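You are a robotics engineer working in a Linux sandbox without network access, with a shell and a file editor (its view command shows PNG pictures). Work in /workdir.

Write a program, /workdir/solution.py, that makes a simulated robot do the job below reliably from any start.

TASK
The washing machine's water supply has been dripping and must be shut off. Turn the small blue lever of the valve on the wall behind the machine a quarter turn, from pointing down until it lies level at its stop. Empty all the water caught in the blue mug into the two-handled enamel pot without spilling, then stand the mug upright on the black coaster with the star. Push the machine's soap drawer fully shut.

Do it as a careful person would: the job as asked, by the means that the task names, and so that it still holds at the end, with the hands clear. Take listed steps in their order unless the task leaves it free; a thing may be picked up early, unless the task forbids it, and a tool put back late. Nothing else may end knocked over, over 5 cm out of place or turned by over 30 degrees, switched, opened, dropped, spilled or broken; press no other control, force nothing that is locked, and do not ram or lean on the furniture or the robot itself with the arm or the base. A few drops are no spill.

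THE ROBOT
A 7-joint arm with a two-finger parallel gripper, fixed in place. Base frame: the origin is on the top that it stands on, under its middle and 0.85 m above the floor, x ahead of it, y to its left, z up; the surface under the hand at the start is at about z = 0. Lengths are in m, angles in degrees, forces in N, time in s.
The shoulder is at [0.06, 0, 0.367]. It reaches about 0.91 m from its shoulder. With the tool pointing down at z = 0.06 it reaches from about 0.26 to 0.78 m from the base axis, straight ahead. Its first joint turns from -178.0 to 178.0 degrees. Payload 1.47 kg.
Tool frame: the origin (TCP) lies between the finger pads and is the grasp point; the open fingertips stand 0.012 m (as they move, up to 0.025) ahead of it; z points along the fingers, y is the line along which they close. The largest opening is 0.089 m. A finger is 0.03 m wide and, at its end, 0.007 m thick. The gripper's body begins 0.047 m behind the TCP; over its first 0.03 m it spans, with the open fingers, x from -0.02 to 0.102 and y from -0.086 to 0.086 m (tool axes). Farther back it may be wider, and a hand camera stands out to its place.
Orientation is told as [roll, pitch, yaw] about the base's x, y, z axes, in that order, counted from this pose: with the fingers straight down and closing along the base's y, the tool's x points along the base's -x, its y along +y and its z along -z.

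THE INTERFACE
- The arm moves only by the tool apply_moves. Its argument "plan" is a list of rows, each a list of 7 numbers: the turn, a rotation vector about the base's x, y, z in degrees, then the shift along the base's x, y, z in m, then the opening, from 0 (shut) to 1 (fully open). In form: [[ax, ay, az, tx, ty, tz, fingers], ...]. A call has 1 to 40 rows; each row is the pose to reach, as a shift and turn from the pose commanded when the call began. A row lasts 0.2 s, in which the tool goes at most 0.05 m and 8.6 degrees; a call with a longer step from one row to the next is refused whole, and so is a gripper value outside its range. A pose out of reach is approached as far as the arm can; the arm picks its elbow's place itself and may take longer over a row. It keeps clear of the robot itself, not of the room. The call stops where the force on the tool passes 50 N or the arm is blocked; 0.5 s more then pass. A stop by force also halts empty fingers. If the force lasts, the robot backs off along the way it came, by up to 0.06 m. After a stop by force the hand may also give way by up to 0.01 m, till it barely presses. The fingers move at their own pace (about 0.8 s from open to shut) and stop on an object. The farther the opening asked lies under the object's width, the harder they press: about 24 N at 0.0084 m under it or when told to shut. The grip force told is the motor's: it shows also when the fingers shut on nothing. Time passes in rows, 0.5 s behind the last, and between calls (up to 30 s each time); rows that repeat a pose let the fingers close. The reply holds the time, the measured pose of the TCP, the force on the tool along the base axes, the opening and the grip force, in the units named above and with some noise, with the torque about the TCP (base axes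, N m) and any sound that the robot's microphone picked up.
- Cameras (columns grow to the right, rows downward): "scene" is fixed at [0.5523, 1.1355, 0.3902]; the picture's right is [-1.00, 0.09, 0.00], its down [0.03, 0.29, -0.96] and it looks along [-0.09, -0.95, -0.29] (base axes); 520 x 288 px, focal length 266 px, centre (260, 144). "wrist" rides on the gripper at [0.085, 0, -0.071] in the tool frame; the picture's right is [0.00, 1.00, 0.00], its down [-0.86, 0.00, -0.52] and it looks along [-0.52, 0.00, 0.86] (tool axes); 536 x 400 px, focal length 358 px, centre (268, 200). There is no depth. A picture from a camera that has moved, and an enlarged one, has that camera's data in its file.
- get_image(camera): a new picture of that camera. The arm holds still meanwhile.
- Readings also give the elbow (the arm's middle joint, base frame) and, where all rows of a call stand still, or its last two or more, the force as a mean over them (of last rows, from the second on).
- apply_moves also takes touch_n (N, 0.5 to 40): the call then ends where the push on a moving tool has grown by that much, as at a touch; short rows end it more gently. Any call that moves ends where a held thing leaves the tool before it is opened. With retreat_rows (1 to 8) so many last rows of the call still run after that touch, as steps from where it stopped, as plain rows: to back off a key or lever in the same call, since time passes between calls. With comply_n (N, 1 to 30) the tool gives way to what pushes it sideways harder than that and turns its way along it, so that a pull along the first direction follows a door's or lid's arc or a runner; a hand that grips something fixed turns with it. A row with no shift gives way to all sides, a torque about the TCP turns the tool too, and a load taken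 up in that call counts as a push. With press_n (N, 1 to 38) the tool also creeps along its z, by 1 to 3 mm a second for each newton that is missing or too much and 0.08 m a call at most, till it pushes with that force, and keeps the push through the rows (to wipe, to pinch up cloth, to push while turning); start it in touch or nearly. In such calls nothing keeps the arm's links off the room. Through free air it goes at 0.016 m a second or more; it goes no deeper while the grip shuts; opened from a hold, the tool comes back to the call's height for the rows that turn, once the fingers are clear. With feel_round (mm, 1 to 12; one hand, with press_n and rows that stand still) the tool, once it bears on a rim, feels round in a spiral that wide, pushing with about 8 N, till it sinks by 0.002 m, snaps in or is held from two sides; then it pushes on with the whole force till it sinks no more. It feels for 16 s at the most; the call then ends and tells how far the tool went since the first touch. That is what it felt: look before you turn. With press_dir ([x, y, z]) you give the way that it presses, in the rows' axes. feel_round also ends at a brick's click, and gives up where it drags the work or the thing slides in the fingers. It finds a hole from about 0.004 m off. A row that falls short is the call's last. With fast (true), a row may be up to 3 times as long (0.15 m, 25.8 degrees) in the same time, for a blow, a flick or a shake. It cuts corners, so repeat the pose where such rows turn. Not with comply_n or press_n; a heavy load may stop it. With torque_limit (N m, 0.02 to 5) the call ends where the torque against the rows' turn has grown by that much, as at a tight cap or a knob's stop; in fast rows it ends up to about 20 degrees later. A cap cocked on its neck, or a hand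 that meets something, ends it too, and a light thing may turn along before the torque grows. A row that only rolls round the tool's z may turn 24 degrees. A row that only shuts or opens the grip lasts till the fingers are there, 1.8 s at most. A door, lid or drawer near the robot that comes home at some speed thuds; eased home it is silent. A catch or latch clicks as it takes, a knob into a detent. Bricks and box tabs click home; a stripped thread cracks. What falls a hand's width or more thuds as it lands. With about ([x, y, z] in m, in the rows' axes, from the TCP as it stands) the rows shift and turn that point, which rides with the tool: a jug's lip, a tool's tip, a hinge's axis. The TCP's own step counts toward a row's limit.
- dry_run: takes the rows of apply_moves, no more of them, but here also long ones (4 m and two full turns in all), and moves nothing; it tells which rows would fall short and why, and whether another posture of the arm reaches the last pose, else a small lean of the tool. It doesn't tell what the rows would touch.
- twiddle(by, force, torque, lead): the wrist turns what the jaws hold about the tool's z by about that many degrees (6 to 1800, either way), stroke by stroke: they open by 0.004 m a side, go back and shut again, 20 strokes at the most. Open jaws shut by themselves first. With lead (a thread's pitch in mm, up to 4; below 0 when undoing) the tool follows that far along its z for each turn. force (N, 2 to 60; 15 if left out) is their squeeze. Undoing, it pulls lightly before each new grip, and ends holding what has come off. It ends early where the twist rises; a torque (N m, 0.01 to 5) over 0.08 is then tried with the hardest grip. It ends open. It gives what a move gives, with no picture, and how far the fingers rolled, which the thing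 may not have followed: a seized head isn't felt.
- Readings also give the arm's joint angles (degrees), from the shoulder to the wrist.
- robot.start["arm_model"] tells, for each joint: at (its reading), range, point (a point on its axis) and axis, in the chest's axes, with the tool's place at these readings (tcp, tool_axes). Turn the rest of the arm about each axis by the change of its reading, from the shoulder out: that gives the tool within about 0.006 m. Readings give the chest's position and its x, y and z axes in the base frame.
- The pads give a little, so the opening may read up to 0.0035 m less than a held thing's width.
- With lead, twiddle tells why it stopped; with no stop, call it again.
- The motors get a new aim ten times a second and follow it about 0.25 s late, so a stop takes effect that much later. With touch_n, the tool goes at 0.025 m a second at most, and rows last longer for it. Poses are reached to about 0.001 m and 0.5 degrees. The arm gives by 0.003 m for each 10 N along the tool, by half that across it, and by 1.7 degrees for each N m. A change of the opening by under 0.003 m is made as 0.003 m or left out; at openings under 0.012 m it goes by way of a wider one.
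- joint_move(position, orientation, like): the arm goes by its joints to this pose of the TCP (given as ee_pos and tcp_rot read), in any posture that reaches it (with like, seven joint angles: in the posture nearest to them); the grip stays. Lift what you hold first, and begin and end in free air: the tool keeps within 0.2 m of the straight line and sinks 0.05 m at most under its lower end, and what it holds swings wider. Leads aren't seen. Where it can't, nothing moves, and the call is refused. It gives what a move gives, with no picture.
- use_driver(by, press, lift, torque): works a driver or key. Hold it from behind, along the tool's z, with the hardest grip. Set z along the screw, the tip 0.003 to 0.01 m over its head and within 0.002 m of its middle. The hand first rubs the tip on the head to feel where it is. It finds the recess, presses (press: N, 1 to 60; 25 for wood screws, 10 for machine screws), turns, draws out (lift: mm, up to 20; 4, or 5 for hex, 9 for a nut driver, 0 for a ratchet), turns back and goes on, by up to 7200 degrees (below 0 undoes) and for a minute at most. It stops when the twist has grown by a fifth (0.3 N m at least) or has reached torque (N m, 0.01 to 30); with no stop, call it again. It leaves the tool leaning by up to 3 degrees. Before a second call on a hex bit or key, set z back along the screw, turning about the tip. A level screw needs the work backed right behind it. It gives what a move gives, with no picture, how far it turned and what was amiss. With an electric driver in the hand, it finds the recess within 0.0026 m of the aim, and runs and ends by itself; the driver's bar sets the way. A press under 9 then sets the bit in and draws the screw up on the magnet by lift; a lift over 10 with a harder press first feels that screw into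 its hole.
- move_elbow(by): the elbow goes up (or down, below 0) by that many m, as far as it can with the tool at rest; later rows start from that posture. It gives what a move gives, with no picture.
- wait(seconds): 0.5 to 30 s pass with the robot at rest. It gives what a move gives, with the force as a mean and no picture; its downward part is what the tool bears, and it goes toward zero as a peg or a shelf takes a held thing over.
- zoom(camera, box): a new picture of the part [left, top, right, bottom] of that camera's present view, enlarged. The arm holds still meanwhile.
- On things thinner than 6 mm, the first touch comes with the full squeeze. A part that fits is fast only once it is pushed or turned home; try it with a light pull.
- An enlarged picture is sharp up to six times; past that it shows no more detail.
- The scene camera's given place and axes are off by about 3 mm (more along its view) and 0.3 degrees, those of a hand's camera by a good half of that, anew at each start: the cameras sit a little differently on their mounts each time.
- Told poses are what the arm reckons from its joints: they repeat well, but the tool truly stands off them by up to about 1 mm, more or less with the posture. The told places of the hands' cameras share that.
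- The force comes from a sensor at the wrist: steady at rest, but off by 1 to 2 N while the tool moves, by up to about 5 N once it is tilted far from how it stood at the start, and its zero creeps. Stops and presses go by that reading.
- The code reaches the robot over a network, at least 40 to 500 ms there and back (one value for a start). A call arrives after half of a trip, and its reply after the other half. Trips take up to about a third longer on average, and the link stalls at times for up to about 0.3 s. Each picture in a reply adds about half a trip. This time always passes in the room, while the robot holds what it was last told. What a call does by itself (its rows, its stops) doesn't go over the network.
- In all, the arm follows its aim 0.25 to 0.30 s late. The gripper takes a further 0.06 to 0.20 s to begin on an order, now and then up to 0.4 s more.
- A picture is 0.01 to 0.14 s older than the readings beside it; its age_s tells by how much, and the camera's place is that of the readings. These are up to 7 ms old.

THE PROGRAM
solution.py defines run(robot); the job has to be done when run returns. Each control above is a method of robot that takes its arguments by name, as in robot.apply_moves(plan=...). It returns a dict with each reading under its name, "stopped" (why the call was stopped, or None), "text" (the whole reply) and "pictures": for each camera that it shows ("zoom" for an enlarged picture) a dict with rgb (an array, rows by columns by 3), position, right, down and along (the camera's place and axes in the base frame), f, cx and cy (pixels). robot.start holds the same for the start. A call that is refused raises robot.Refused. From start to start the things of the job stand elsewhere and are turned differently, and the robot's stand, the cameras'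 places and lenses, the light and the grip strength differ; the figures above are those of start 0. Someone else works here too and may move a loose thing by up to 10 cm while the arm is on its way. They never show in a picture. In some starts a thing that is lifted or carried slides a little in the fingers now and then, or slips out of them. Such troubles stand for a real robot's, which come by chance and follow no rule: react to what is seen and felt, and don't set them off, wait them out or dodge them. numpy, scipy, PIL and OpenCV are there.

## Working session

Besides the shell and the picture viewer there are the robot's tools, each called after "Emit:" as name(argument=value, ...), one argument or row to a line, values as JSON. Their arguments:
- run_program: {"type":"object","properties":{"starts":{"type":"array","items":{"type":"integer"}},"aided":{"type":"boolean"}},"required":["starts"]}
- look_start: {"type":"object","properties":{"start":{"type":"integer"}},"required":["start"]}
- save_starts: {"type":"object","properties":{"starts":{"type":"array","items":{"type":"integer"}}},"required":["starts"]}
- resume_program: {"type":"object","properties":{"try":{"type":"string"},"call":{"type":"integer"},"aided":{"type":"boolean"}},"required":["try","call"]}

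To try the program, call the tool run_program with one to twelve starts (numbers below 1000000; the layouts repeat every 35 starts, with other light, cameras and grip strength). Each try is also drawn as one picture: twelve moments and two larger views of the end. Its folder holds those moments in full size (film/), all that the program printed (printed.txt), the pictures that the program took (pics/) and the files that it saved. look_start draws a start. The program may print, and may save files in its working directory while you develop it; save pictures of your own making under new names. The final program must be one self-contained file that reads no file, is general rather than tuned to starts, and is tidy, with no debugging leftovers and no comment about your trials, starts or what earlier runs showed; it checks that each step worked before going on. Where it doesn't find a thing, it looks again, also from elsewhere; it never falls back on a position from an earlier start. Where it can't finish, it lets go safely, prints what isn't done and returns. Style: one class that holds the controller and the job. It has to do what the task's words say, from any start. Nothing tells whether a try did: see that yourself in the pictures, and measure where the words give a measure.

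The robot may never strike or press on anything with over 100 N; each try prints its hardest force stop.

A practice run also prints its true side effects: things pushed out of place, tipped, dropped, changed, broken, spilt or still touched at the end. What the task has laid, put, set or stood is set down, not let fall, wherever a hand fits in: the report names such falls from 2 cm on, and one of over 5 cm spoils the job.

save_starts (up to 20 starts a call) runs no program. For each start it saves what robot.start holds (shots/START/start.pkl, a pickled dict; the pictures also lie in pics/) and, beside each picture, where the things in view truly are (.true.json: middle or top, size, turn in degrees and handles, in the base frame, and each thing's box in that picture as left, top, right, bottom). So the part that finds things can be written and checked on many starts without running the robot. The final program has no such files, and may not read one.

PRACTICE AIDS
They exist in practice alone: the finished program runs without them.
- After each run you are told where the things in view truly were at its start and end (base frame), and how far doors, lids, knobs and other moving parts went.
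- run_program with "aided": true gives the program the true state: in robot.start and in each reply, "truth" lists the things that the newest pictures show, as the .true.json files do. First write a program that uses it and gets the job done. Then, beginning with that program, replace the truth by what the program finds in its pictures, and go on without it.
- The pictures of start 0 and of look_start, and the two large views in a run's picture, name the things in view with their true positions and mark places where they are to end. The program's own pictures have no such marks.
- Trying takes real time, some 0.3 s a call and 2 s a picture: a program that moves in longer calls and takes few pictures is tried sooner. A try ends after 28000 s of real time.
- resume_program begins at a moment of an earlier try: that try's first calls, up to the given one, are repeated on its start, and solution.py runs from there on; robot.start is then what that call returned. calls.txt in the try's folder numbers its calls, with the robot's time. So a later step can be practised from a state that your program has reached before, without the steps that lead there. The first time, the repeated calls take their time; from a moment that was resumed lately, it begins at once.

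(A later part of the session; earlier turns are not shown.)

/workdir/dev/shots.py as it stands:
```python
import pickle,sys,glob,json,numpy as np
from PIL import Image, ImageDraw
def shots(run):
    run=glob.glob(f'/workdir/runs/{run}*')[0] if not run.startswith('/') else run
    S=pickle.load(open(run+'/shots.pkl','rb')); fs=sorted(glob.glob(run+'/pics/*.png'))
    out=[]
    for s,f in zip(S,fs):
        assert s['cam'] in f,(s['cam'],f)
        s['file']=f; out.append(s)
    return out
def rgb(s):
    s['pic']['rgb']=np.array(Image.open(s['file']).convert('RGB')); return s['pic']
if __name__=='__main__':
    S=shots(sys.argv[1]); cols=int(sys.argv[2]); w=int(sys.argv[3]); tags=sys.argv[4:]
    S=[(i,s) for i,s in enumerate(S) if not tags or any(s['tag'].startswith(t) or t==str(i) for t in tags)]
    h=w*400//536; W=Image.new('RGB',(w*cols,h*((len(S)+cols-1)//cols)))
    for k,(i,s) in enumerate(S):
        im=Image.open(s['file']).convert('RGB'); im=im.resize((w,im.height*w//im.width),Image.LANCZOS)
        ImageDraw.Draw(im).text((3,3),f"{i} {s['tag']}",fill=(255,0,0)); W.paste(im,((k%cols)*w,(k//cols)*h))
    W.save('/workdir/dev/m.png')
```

Emit:
run_program(
  starts=[120,121,122,123,124,125,126,127,128,129,130,131],
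)

```text
start 120: the program ran to its end; ended at 254 s after 151 calls; force stops 0; side effects: none; picture: runs/023_start120/film.png
truly, at the start (base frame, m): washer stop valve lever middle [0.758, 0.134, 0.226], turned to 0.0 degrees (shut 0.0, open 90.0); mug middle [0.235, 0.182, 0.048], turned -93.0 degrees; enamel dye pot middle [0.479, 0.337, 0.05], turned -120.0 degrees; powdered coaster middle [0.65, 0.142, 0.004], turned 47.0 degrees; washing machine soap drawer middle [0.412, 0.558, -0.08], slid to 0.1 (shut 0.0, open 0.2); laundry detergent middle [0.559, 0.021, 0.692], turned -135.0 degrees
truly, at the end (base frame, m): washer stop valve lever middle [0.775, 0.151, 0.25], turned to 90.0 degrees (shut 0.0, open 90.0); mug middle [0.666, 0.146, 0.056], turned 12.0 degrees; enamel dye pot middle [0.479, 0.337, 0.05], turned -120.0 degrees; powdered coaster middle [0.65, 0.142, 0.004], turned 47.0 degrees; washing machine soap drawer middle [0.482, 0.487, -0.08], slid to 0.0 (shut 0.0, open 0.2); washing machine plug middle [0.566, -0.113, 0.243], turned -135.0 degrees; washing machine cord middle [0.585, -0.099, 0.062]
truly, parts that move: washer stop valve lever turns from 0 (shut) to 90 (open) degrees: 0 at the start, 0 to 90 on the way, 90 at the end; washing machine soap drawer slides from 0 (shut) to 200 (open) mm: 100 at the start, -0 to 100 on the way, 0 at the end; washing machine program dial turns from 0 (shut) to 315 (open) degrees: -0 at the start, -0 to -0 on the way, -0 at the end; tumble dryer water tank slides from 0 (shut) to 200 (open) mm: 0 at the start, 0 to 0 on the way, 0 at the end; washing machine door turns from 0 (shut) to 130 (open) degrees: 0 at the start, 0 to 0 on the way, 0 at the end
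Done.

start 121: the program ran to its end; ended at 249 s after 140 calls; force stops 0; side effects: none; picture: runs/023_start121/film.png
truly, at the start (base frame, m): washer stop valve lever middle [0.722, 0.098, 0.226], turned to 0.0 degrees (shut 0.0, open 90.0); mug middle [0.356, 0.03, 0.048], turned 148.0 degrees; enamel dye pot middle [0.491, 0.301, 0.05], turned -97.0 degrees; powdered coaster middle [0.631, 0.069, 0.004], turned -90.0 degrees; washing machine soap drawer middle [0.376, 0.522, -0.08], slid to 0.1 (shut 0.0, open 0.2)
truly, at the end (base frame, m): washer stop valve lever middle [0.739, 0.115, 0.25], turned to 90.0 degrees (shut 0.0, open 90.0); mug middle [0.627, 0.053, 0.056], turned -111.0 degrees; enamel dye pot middle [0.491, 0.301, 0.05], turned -97.0 degrees; powdered coaster middle [0.631, 0.069, 0.004], turned -90.0 degrees; washing machine soap drawer middle [0.447, 0.452, -0.08], slid to 0.0 (shut 0.0, open 0.2); washing machine plug middle [0.531, -0.149, 0.243], turned -135.0 degrees
truly, parts that move: washer stop valve lever turns from 0 (shut) to 90 (open) degrees: 0 at the start, 0 to 90 on the way, 90 at the end; washing machine soap drawer slides from 0 (shut) to 200 (open) mm: 100 at the start, -0 to 100 on the way, 0 at the end; washing machine program dial turns from 0 (shut) to 315 (open) degrees: -0 at the start, -0 to -0 on the way, -0 at the end; tumble dryer water tank slides from 0 (shut) to 200 (open) mm: 0 at the start, 0 to 0 on the way, 0 at the end; washing machine door turns from 0 (shut) to 130 (open) degrees: 0 at the start, 0 to 0 on the way, 0 at the end
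Done.

start 122: the program ran to its end; ended at 228 s after 125 calls; force stops 0; side effects: none; picture: runs/023_start122/film.png
truly, at the start (base frame, m): washer stop valve lever middle [0.758, 0.133, 0.226], turned to 0.0 degrees (shut 0.0, open 90.0); mug middle [0.258, 0.148, 0.048], turned 117.0 degrees; enamel dye pot middle [0.574, 0.365, 0.05], turned -138.0 degrees; powdered coaster middle [0.509, 0.096, 0.004], turned 60.0 degrees; washing machine soap drawer middle [0.412, 0.557, -0.08], slid to 0.1 (shut 0.0, open 0.2); washing machine plug middle [0.566, -0.114, 0.243], turned -135.0 degrees; powdered coaster middle [0.385, 0.025, 0.004], turned -45.0 degrees; laundry detergent middle [0.559, 0.021, 0.692], turned -135.0 degrees; tumble dryer plug middle [0.319, -0.361, 0.243], turned -135.0 degrees; washing machine cord middle [0.585, -0.099, 0.062]
truly, at the end (base frame, m): washer stop valve lever middle [0.775, 0.15, 0.25], turned to 90.0 degrees (shut 0.0, open 90.0); mug middle [0.495, 0.11, 0.056], turned 133.0 degrees; enamel dye pot middle [0.574, 0.365, 0.05], turned -138.0 degrees; powdered coaster middle [0.509, 0.096, 0.004], turned 60.0 degrees; washing machine soap drawer middle [0.483, 0.487, -0.08], slid to 0.0 (shut 0.0, open 0.2); washing machine plug middle [0.566, -0.114, 0.243], turned -135.0 degrees; washing machine cord middle [0.585, -0.099, 0.062]; powdered coaster middle [0.385, 0.025, 0.004], turned -45.0 degrees; laundry detergent middle [0.728, 0.191, 0.692], turned -135.0 degrees
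truly, parts that move: washer stop valve lever turns from 0 (shut) to 90 (open) degrees: 0 at the start, 0 to 90 on the way, 90 at the end; washing machine soap drawer slides from 0 (shut) to 200 (open) mm: 100 at the start, -0 to 100 on the way, 0 at the end; washing machine program dial turns from 0 (shut) to 315 (open) degrees: -0 at the start, -0 to -0 on the way, -0 at the end; tumble dryer water tank slides from 0 (shut) to 200 (open) mm: 0 at the start, 0 to 0 on the way, 0 at the end; washing machine door turns from 0 (shut) to 130 (open) degrees: 0 at the start, 0 to 0 on the way, 0 at the end
Done.

start 123: the program ran to its end; ended at 290 s after 135 calls; force stops 0; side effects: none; picture: runs/023_start123/film.png
truly, at the start (base frame, m): washer stop valve lever middle [0.722, 0.098, 0.226], turned to 0.0 degrees (shut 0.0, open 90.0); mug middle [0.435, 0.251, 0.048], turned 144.0 degrees; enamel dye pot middle [0.544, 0.374, 0.05], turned -45.0 degrees; powdered coaster middle [0.327, 0.093, 0.004], turned -18.0 degrees; washing machine soap drawer middle [0.376, 0.522, -0.08], slid to 0.1 (shut 0.0, open 0.2)
truly, at the end (base frame, m): washer stop valve lever middle [0.739, 0.115, 0.25], turned to 90.0 degrees (shut 0.0, open 90.0); mug middle [0.342, 0.085, 0.056], turned -29.0 degrees; enamel dye pot middle [0.544, 0.374, 0.05], turned -45.0 degrees; powdered coaster middle [0.327, 0.094, 0.004], turned -18.0 degrees; washing machine soap drawer middle [0.447, 0.452, -0.08], slid to 0.0 (shut 0.0, open 0.2); washing machine plug middle [0.531, -0.149, 0.243], turned -135.0 degrees; powdered coaster middle [0.452, 0.028, 0.004], turned -45.0 degrees; washing machine cord middle [0.55, -0.134, 0.062]; laundry detergent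 middle [0.693, 0.156, 0.692], turned -135.0 degrees
truly, parts that move: washer stop valve lever turns from 0 (shut) to 90 (open) degrees: 0 at the start, 0 to 90 on the way, 90 at the end; washing machine soap drawer slides from 0 (shut) to 200 (open) mm: 100 at the start, -0 to 100 on the way, 0 at the end; washing machine program dial turns from 0 (shut) to 315 (open) degrees: -0 at the start, -0 to -0 on the way, -0 at the end; tumble dryer water tank slides from 0 (shut) to 200 (open) mm: 0 at the start, 0 to 0 on the way, 0 at the end; washing machine door turns from 0 (shut) to 130 (open) degrees: 0 at the start, 0 to 0 on the way, 0 at the end
Done.

start 124: the program ran to its end; ended at 244 s after 120 calls; force stops 0; side effects: none; picture: runs/023_start124/film.png
truly, at the start (base frame, m): washer stop valve lever middle [0.758, 0.134, 0.226], turned to 0.0 degrees (shut 0.0, open 90.0); mug middle [0.255, 0.302, 0.048], turned -125.0 degrees; enamel dye pot middle [0.439, 0.388, 0.05], turned -47.0 degrees; powdered coaster middle [0.58, 0.169, 0.004], turned -82.0 degrees; washing machine soap drawer middle [0.412, 0.558, -0.08], slid to 0.1 (shut 0.0, open 0.2); laundry detergent middle [0.559, 0.021, 0.692], turned -135.0 degrees; laundry detergent middle [0.728, 0.191, 0.692], turned -135.0 degrees
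truly, at the end (base frame, m): washer stop valve lever middle [0.775, 0.151, 0.25], turned to 90.0 degrees (shut 0.0, open 90.0); mug middle [0.588, 0.153, 0.056], turned -63.0 degrees; enamel dye pot middle [0.439, 0.388, 0.05], turned -47.0 degrees; powdered coaster middle [0.58, 0.169, 0.004], turned -82.0 degrees; washing machine soap drawer middle [0.482, 0.487, -0.08], slid to 0.0 (shut 0.0, open 0.2); laundry detergent middle [0.728, 0.191, 0.692], turned -135.0 degrees; washing machine cord middle [0.585, -0.099, 0.062]; laundry detergent middle [0.559, 0.021, 0.692], turned -135.0 degrees
truly, parts that move: washer stop valve lever turns from 0 (shut) to 90 (open) degrees: 0 at the start, 0 to 90 on the way, 90 at the end; washing machine soap drawer slides from 0 (shut) to 200 (open) mm: 100 at the start, 0 to 100 on the way, 0 at the end; washing machine program dial turns from 0 (shut) to 315 (open) degrees: -0 at the start, -0 to -0 on the way, -0 at the end; tumble dryer water tank slides from 0 (shut) to 200 (open) mm: 0 at the start, 0 to 0 on the way, 0 at the end; washing machine door turns from 0 (shut) to 130 (open) degrees: 0 at the start, 0 to 0 on the way, 0 at the end
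Done.

start 125: the program ran to its end; ended at 222 s after 125 calls; force stops 0; side effects: none; picture: runs/023_start125/film.png
truly, at the start (base frame, m): washer stop valve lever middle [0.098, -0.722, 0.226], turned to 0.0 degrees (shut 0.0, open 90.0); mug middle [0.014, -0.458, 0.048], turned -166.0 degrees; enamel dye pot middle [0.247, -0.3, 0.05], turned 47.0 degrees; powdered coaster middle [0.084, -0.599, 0.004], turned -95.0 degrees; washing machine soap drawer middle [0.522, -0.377, -0.08], slid to 0.1 (shut 0.0, open 0.2)
truly, at the end (base frame, m): washer stop valve lever middle [0.115, -0.739, 0.25], turned to 90.0 degrees (shut 0.0, open 90.0); mug middle [0.069, -0.606, 0.056], turned -159.0 degrees; enamel dye pot middle [0.247, -0.3, 0.05], turned 47.0 degrees; powdered coaster middle [0.084, -0.599, 0.004], turned -95.0 degrees; washing machine soap drawer middle [0.452, -0.447, -0.08], slid to 0.0 (shut 0.0, open 0.2); washing machine plug middle [-0.149, -0.531, 0.243], turned 135.0 degrees
truly, parts that move: washer stop valve lever turns from 0 (shut) to 90 (open) degrees: 0 at the start, 0 to 90 on the way, 90 at the end; washing machine soap drawer slides from 0 (shut) to 200 (open) mm: 100 at the start, -0 to 100 on the way, 0 at the end; washing machine program dial turns from 0 (shut) to 315 (open) degrees: -0 at the start, -0 to -0 on the way, -0 at the end; washing machine power button slides from 0 (shut) to 2 (open) mm: -0 at the start, -0 to -0 on the way, -0 at the end; washing machine door turns from 0 (shut) to 130 (open) degrees: 0 at the start, 0 to 0 on the way, 0 at the end
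Done.

start 126: the program ran to its end; ended at 240 s after 121 calls; force stops 0; side effects: none; picture: runs/023_start126/film.png
truly, at the start (base frame, m): washer stop valve lever middle [0.793, 0.169, 0.226], turned to 0.0 degrees (shut 0.0, open 90.0); mug middle [0.297, 0.24, 0.048], turned -151.0 degrees; enamel dye pot middle [0.684, 0.351, 0.05], turned 83.0 degrees; powdered coaster middle [0.594, 0.078, 0.004], turned -151.0 degrees; washing machine soap drawer middle [0.447, 0.593, -0.08], slid to 0.1 (shut 0.0, open 0.2); small spray bottle middle [0.424, -0.113, 0.662], turned -135.0 degrees; laundry detergent middle [0.594, 0.057, 0.692], turned -135.0 degrees; washing machine plug middle [0.601, -0.078, 0.243], turned -135.0 degrees; tumble dryer plug middle [0.354, -0.326, 0.243], turned -135.0 degrees
truly, at the end (base frame, m): washer stop valve lever middle [0.81, 0.186, 0.25], turned to 90.0 degrees (shut 0.0, open 90.0); mug middle [0.593, 0.06, 0.056], turned -93.0 degrees; enamel dye pot middle [0.684, 0.351, 0.05], turned 83.0 degrees; powdered coaster middle [0.594, 0.078, 0.004], turned -151.0 degrees; washing machine soap drawer middle [0.518, 0.522, -0.08], slid to 0.0 (shut 0.0, open 0.2); washing machine plug middle [0.601, -0.078, 0.243], turned -135.0 degrees; laundry detergent middle [0.764, 0.227, 0.692], turned -135.0 degrees; powdered coaster middle [0.385, 0.096, 0.004], turned -45.0 degrees
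truly, parts that move: washer stop valve lever turns from 0 (shut) to 90 (open) degrees: 0 at the start, 0 to 90 on the way, 90 at the end; washing machine soap drawer slides from 0 (shut) to 200 (open) mm: 100 at the start, -0 to 100 on the way, 0 at the end; washing machine program dial turns from 0 (shut) to 315 (open) degrees: -0 at the start, -0 to -0 on the way, -0 at the end; tumble dryer water tank slides from 0 (shut) to 200 (open) mm: 0 at the start, 0 to 0 on the way, 0 at the end; washing machine power button slides from 0 (shut) to 2 (open) mm: -0 at the start, -0 to -0 on the way, -0 at the end; washing machine door turns from 0 (shut) to 130 (open) degrees: 0 at the start, 0 to 0 on the way, 0 at the end
Done.

start 127: the program ran to its end; ended at 224 s after 126 calls; force stops 0; side effects: none; picture: runs/023_start127/film.png
truly, at the start (base frame, m): washer stop valve lever middle [0.722, 0.098, 0.226], turned to 0.0 degrees (shut 0.0, open 90.0); mug middle [0.319, 0.076, 0.048], turned -65.0 degrees; enamel dye pot middle [0.564, 0.327, 0.05], turned 46.0 degrees; powdered coaster middle [0.521, 0.004, 0.004], turned -33.0 degrees; washing machine soap drawer middle [0.377, 0.522, -0.08], slid to 0.1 (shut 0.0, open 0.2); laundry detergent middle [0.693, 0.156, 0.692], turned -135.0 degrees; laundry detergent middle [0.523, -0.014, 0.692], turned -135.0 degrees; washing machine plug middle [0.531, -0.149, 0.243], turned -135.0 degrees
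truly, at the end (base frame, m): washer stop valve lever middle [0.739, 0.115, 0.25], turned to 90.0 degrees (shut 0.0, open 90.0); mug middle [0.527, -0.013, 0.056], turned -68.0 degrees; enamel dye pot middle [0.564, 0.327, 0.05], turned 46.0 degrees; washing machine soap drawer middle [0.447, 0.451, -0.08], slid to 0.0 (shut 0.0, open 0.2); laundry detergent middle [0.693, 0.156, 0.692], turned -135.0 degrees; powdered coaster middle [0.409, -0.069, 0.004], turned -45.0 degrees; laundry detergent middle [0.523, -0.014, 0.692], turned -135.0 degrees
truly, parts that move: washer stop valve lever turns from 0 (shut) to 90 (open) degrees: 0 at the start, 0 to 90 on the way, 90 at the end; washing machine soap drawer slides from 0 (shut) to 200 (open) mm: 100 at the start, -0 to 100 on the way, 0 at the end; washing machine program dial turns from 0 (shut) to 315 (open) degrees: -0 at the start, -0 to -0 on the way, -0 at the end; tumble dryer water tank slides from 0 (shut) to 200 (open) mm: 0 at the start, 0 to 0 on the way, 0 at the end; washing machine power button slides from 0 (shut) to 2 (open) mm: -0 at the start, -0 to -0 on the way, -0 at the end; washing machine door turns from 0 (shut) to 130 (open) degrees: 0 at the start, 0 to 0 on the way, 0 at the end
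Done.

start 128: the program ran to its end; ended at 245 s after 137 calls; force stops 0; side effects: none; picture: runs/023_start128/film.png
truly, at the start (base frame, m): washer stop valve lever middle [0.133, -0.687, 0.226], turned to 0.0 degrees (shut 0.0, open 90.0); mug middle [0.222, -0.191, 0.048], turned 43.0 degrees; enamel dye pot middle [0.434, -0.428, 0.05], turned -61.0 degrees; powdered coaster middle [0.203, -0.523, 0.004], turned -81.0 degrees; washing machine soap drawer middle [0.558, -0.341, -0.08], slid to 0.1 (shut 0.0, open 0.2); washing machine plug middle [-0.113, -0.495, 0.243], turned 135.0 degrees; powdered coaster middle [0.059, -0.412, 0.004], turned -135.0 degrees
truly, at the end (base frame, m): washer stop valve lever middle [0.15, -0.704, 0.25], turned to 90.0 degrees (shut 0.0, open 90.0); mug middle [0.22, -0.514, 0.056], turned 29.0 degrees; enamel dye pot middle [0.434, -0.428, 0.05], turned -61.0 degrees; washing machine soap drawer middle [0.487, -0.412, -0.08], slid to 0.0 (shut 0.0, open 0.2); powdered coaster middle [0.059, -0.412, 0.004], turned -135.0 degrees; washing machine cord middle [-0.099, -0.514, 0.062]
truly, parts that move: washer stop valve lever turns from 0 (shut) to 90 (open) degrees: 0 at the start, 0 to 90 on the way, 90 at the end; washing machine soap drawer slides from 0 (shut) to 200 (open) mm: 100 at the start, -0 to 100 on the way, 0 at the end; washing machine program dial turns from 0 (shut) to 315 (open) degrees: -0 at the start, -0 to -0 on the way, -0 at the end; tumble dryer water tank slides from 0 (shut) to 200 (open) mm: 0 at the start, 0 to 0 on the way, 0 at the end; washing machine door turns from 0 (shut) to 130 (open) degrees: 0 at the start, 0 to 0 on the way, 0 at the end
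Done.

start 129: the program ran to its end; ended at 235 s after 126 calls; force stops 0; side effects: none; picture: runs/023_start129/film.png
truly, at the start (base frame, m): washer stop valve lever middle [0.68, -0.442, 0.226], turned to 0.0 degrees (shut 0.0, open 90.0); mug middle [0.325, -0.009, 0.048], turned -176.0 degrees; enamel dye pot middle [0.723, -0.257, 0.05], turned -143.0 degrees; powdered coaster middle [0.541, -0.01, 0.004], turned -108.0 degrees; washing machine soap drawer middle [0.736, 0.103, -0.08], slid to 0.1 (shut 0.0, open 0.2); laundry detergent middle [0.46, -0.38, 0.692], turned 180.0 degrees; washing machine plug middle [0.37, -0.481, 0.243], turned 180.0 degrees
truly, at the end (base frame, m): washer stop valve lever middle [0.704, -0.442, 0.25], turned to 90.0 degrees (shut 0.0, open 90.0); mug middle [0.523, -0.017, 0.056], turned -162.0 degrees; enamel dye pot middle [0.723, -0.257, 0.05], turned -143.0 degrees; powdered coaster middle [0.541, -0.01, 0.004], turned -108.0 degrees; washing machine soap drawer middle [0.736, 0.003, -0.08], slid to 0.0 (shut 0.0, open 0.2); washing machine plug middle [0.37, -0.481, 0.243], turned 180.0 degrees; laundry detergent middle [0.7, -0.38, 0.692], turned 180.0 degrees; washing machine cord middle [0.394, -0.484, 0.062]; laundry detergent middle [0.46, -0.38, 0.692], turned 180.0 degrees; powdered coaster middle [0.34, -0.244, 0.004], turned -90.0 degrees
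truly, parts that move: washer stop valve lever turns from 0 (shut) to 90 (open) degrees: 0 at the start, 0 to 90 on the way, 90 at the end; washing machine soap drawer slides from 0 (shut) to 200 (open) mm: 100 at the start, 0 to 100 on the way, 0 at the end; washing machine program dial turns from 0 (shut) to 315 (open) degrees: -0 at the start, -0 to -0 on the way, -0 at the end; tumble dryer water tank slides from 0 (shut) to 200 (open) mm: 0 at the start, 0 to 0 on the way, 0 at the end; washing machine start button slides from 0 (shut) to 2 (open) mm: -0 at the start, -0 to -0 on the way, -0 at the end; washing machine door turns from 0 (shut) to 130 (open) degrees: 0 at the start, 0 to 0 on the way, 0 at the end
Done.

start 130: the program ran to its end; ended at 236 s after 119 calls; force stops 0; side effects: none; picture: runs/023_start130/film.png
truly, at the start (base frame, m): washer stop valve lever middle [0.169, -0.793, 0.226], turned to 0.0 degrees (shut 0.0, open 90.0); mug middle [0.19, -0.281, 0.048], turned 29.0 degrees; enamel dye pot middle [0.376, -0.462, 0.05], turned 129.0 degrees; powdered coaster middle [0.151, -0.523, 0.004], turned -41.0 degrees; washing machine soap drawer middle [0.593, -0.447, -0.08], slid to 0.1 (shut 0.0, open 0.2); laundry detergent middle [0.057, -0.594, 0.692], turned 135.0 degrees; washing machine plug middle [-0.078, -0.601, 0.243], turned 135.0 degrees; powdered coaster middle [0.003, -0.427, 0.004], turned -135.0 degrees
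truly, at the end (base frame, m): washer stop valve lever middle [0.186, -0.81, 0.25], turned to 90.0 degrees (shut 0.0, open 90.0); mug middle [0.157, -0.504, 0.056], turned 68.0 degrees; enamel dye pot middle [0.376, -0.462, 0.05], turned 129.0 degrees; washing machine soap drawer middle [0.522, -0.518, -0.08], slid to 0.0 (shut 0.0, open 0.2); laundry detergent middle [0.226, -0.764, 0.692], turned 135.0 degrees; washing machine cord middle [-0.064, -0.62, 0.062]; laundry detergent middle [0.057, -0.594, 0.692], turned 135.0 degrees
truly, parts that move: washer stop valve lever turns from 0 (shut) to 90 (open) degrees: 0 at the start, 0 to 90 on the way, 90 at the end; washing machine soap drawer slides from 0 (shut) to 200 (open) mm: 100 at the start, -0 to 100 on the way, 0 at the end; washing machine program dial turns from 0 (shut) to 315 (open) degrees: -0 at the start, -0 to -0 on the way, -0 at the end; tumble dryer water tank slides from 0 (shut) to 200 (open) mm: 0 at the start, 0 to 0 on the way, 0 at the end; washing machine door turns from 0 (shut) to 130 (open) degrees: 0 at the start, 0 to 0 on the way, 0 at the end
Done.

start 131: the program ran to its end; ended at 233 s after 128 calls; force stops 0; side effects: none; picture: runs/023_start131/film.png
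truly, at the start (base frame, m): washer stop valve lever middle [0.793, 0.169, 0.226], turned to 0.0 degrees (shut 0.0, open 90.0); mug middle [0.29, 0.207, 0.048], turned 72.0 degrees; enamel dye pot middle [0.531, 0.398, 0.05], turned 145.0 degrees; powdered coaster middle [0.532, 0.019, 0.004], turned 133.0 degrees; washing machine soap drawer middle [0.447, 0.593, -0.08], slid to 0.1 (shut 0.0, open 0.2); washing machine plug middle [0.601, -0.078, 0.243], turned -135.0 degrees; powdered coaster middle [0.407, 0.074, 0.004], turned -45.0 degrees
truly, at the end (base frame, m): washer stop valve lever middle [0.81, 0.186, 0.25], turned to 90.0 degrees (shut 0.0, open 90.0); mug middle [0.532, 0.038, 0.056], turned 93.0 degrees; enamel dye pot middle [0.531, 0.398, 0.05], turned 145.0 degrees; powdered coaster middle [0.532, 0.019, 0.004], turned 133.0 degrees; washing machine soap drawer middle [0.518, 0.522, -0.08], slid to 0.0 (shut 0.0, open 0.2); powdered coaster middle [0.407, 0.074, 0.004], turned -45.0 degrees
truly, parts that move: washer stop valve lever turns from 0 (shut) to 90 (open) degrees: 0 at the start, 0 to 90 on the way, 90 at the end; washing machine soap drawer slides from 0 (shut) to 200 (open) mm: 100 at the start, -0 to 100 on the way, 0 at the end; washing machine program dial turns from 0 (shut) to 315 (open) degrees: -0 at the start, -0 to -0 on the way, -0 at the end; tumble dryer water tank slides from 0 (shut) to 200 (open) mm: 0 at the start, 0 to 0 on the way, 0 at the end; washing machine door turns from 0 (shut) to 130 (open) degrees: 0 at the start, 0 to 0 on the way, 0 at the end
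Done.
```

```bash
cd /workdir/dev && OMP_NUM_THREADS=1 python3 sumr.py 023 2>&1 | tail -40; cat mk.sh; wc -l parts/*
```

```text
120 p33/h25 g27.5 side63 110s(0 -0 0|3 1) lv 0.0084 down -0.0020:6.3 drawer 14.2N True lever 89.6 pics 37
121 p43/h-48 g27.7 95s(0 2 4|-0 -0) side59 113s(0 -1 -1|-1 -5) 119s(-0 -0 -0|0 6) lv 0.0074 down -0.0020:5.6 drawer 14.4N True lever 89.9 pics 34
122 p52/h-159 g25.9 side69 lv 0.0078 down -0.0020:5.7 drawer 13.6N True lever 89.7 pics 31
123 p56/h43 g27.7 side-59 lv 0.0085 down -0.0005:3.2 drawer 13.4N True lever 90.1 pics 31
124 p60/h-1 g27.2 75s(0 0 5|0 -0) side65 lv 0.0083 down -0.0020:4.9 drawer 14.3N True lever 89.9 pics 31
125 p52/h3 g19.7 77s(0 0 4|2 -0) side69 96s(1 -0 -2|2 -3) 133s(-0 -0 -4|-0 0) lv 0.0076 down -0.0020:5.3 drawer 13.8N True lever 90.0 pics 33
126 p34/h-39 g28.2 side59 95s(-0 0 1|0 4) 102s(0 -0 0|0 -4) lv 0.008 down -0.0020:5.6 drawer 12.9N True lever 90.0 pics 31
127 p33/h-7 g27.8 side63 107s(2 1 1|-0 -6) 133s(-1 0 -3|-0 2) lv 0.0083 down -0.0005:5.4 drawer 12.4N True lever 90.2 pics 31
128 p56/h-166 g27.8 96s(1 1 -3|-0 -1) side59 121s(1 0 0|-2 -4) lv 0.0073 down -0.0005:5.1 drawer 13.2N True lever 90.0 pics 35
129 p25/h-47 g28.3 81s(-2 -1 3|0 -0) side58 99s(-1 -0 -0|0 3) 111s(0 1 -1|-1 -3) lv 0.0084 down -0.0020:7.8 drawer 14.9N True lever 90.2 pics 31
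130 p57/h-159 g27.9 73s(1 -3 2|0 -0) side60 lv 0.0082 down -0.0020:5.4 drawer 13.3N True lever 90.0 pics 31
131 p50/h167 g27.5 side63 106s(0 1 -1|0 -4) lv 0.0071 down -0.0020:5.5 drawer 13.9N True lever 89.8 pics 31
#!/bin/bash
cd /workdir/dev/parts; cat a_head.py a2_vision.py a3_vision.py b_init.py c_arm.py d_move.py e_see.py f_job.py > /workdir/dev/sol_dev.py
if [ "$1" = final ]; then grep -v '#DEV$' /workdir/dev/sol_dev.py | cat -s > /tmp/s.py; python3 - <<'P'
import re
s=open('/workdir/dev/sol_dev.py').read()
s=''.join(l for l in s.splitlines(True) if not l.rstrip().endswith('#DEV'))
s=re.sub(r'\n{4,}','\n\n\n',s); s=re.sub(r'\n{3,}(    \S)',r'\n\n\1',s)
open('/workdir/solution.py','w').write(s)
P
else cp /workdir/dev/sol_dev.py /workdir/solution.py; fi
  115 parts/a2_vision.py
  218 parts/a3_vision.py
  130 parts/a_head.py
   37 parts/b_init.py
  171 parts/c_arm.py
  105 parts/d_move.py
  120 parts/e_see.py
  528 parts/f_job.py
 1424 total
```

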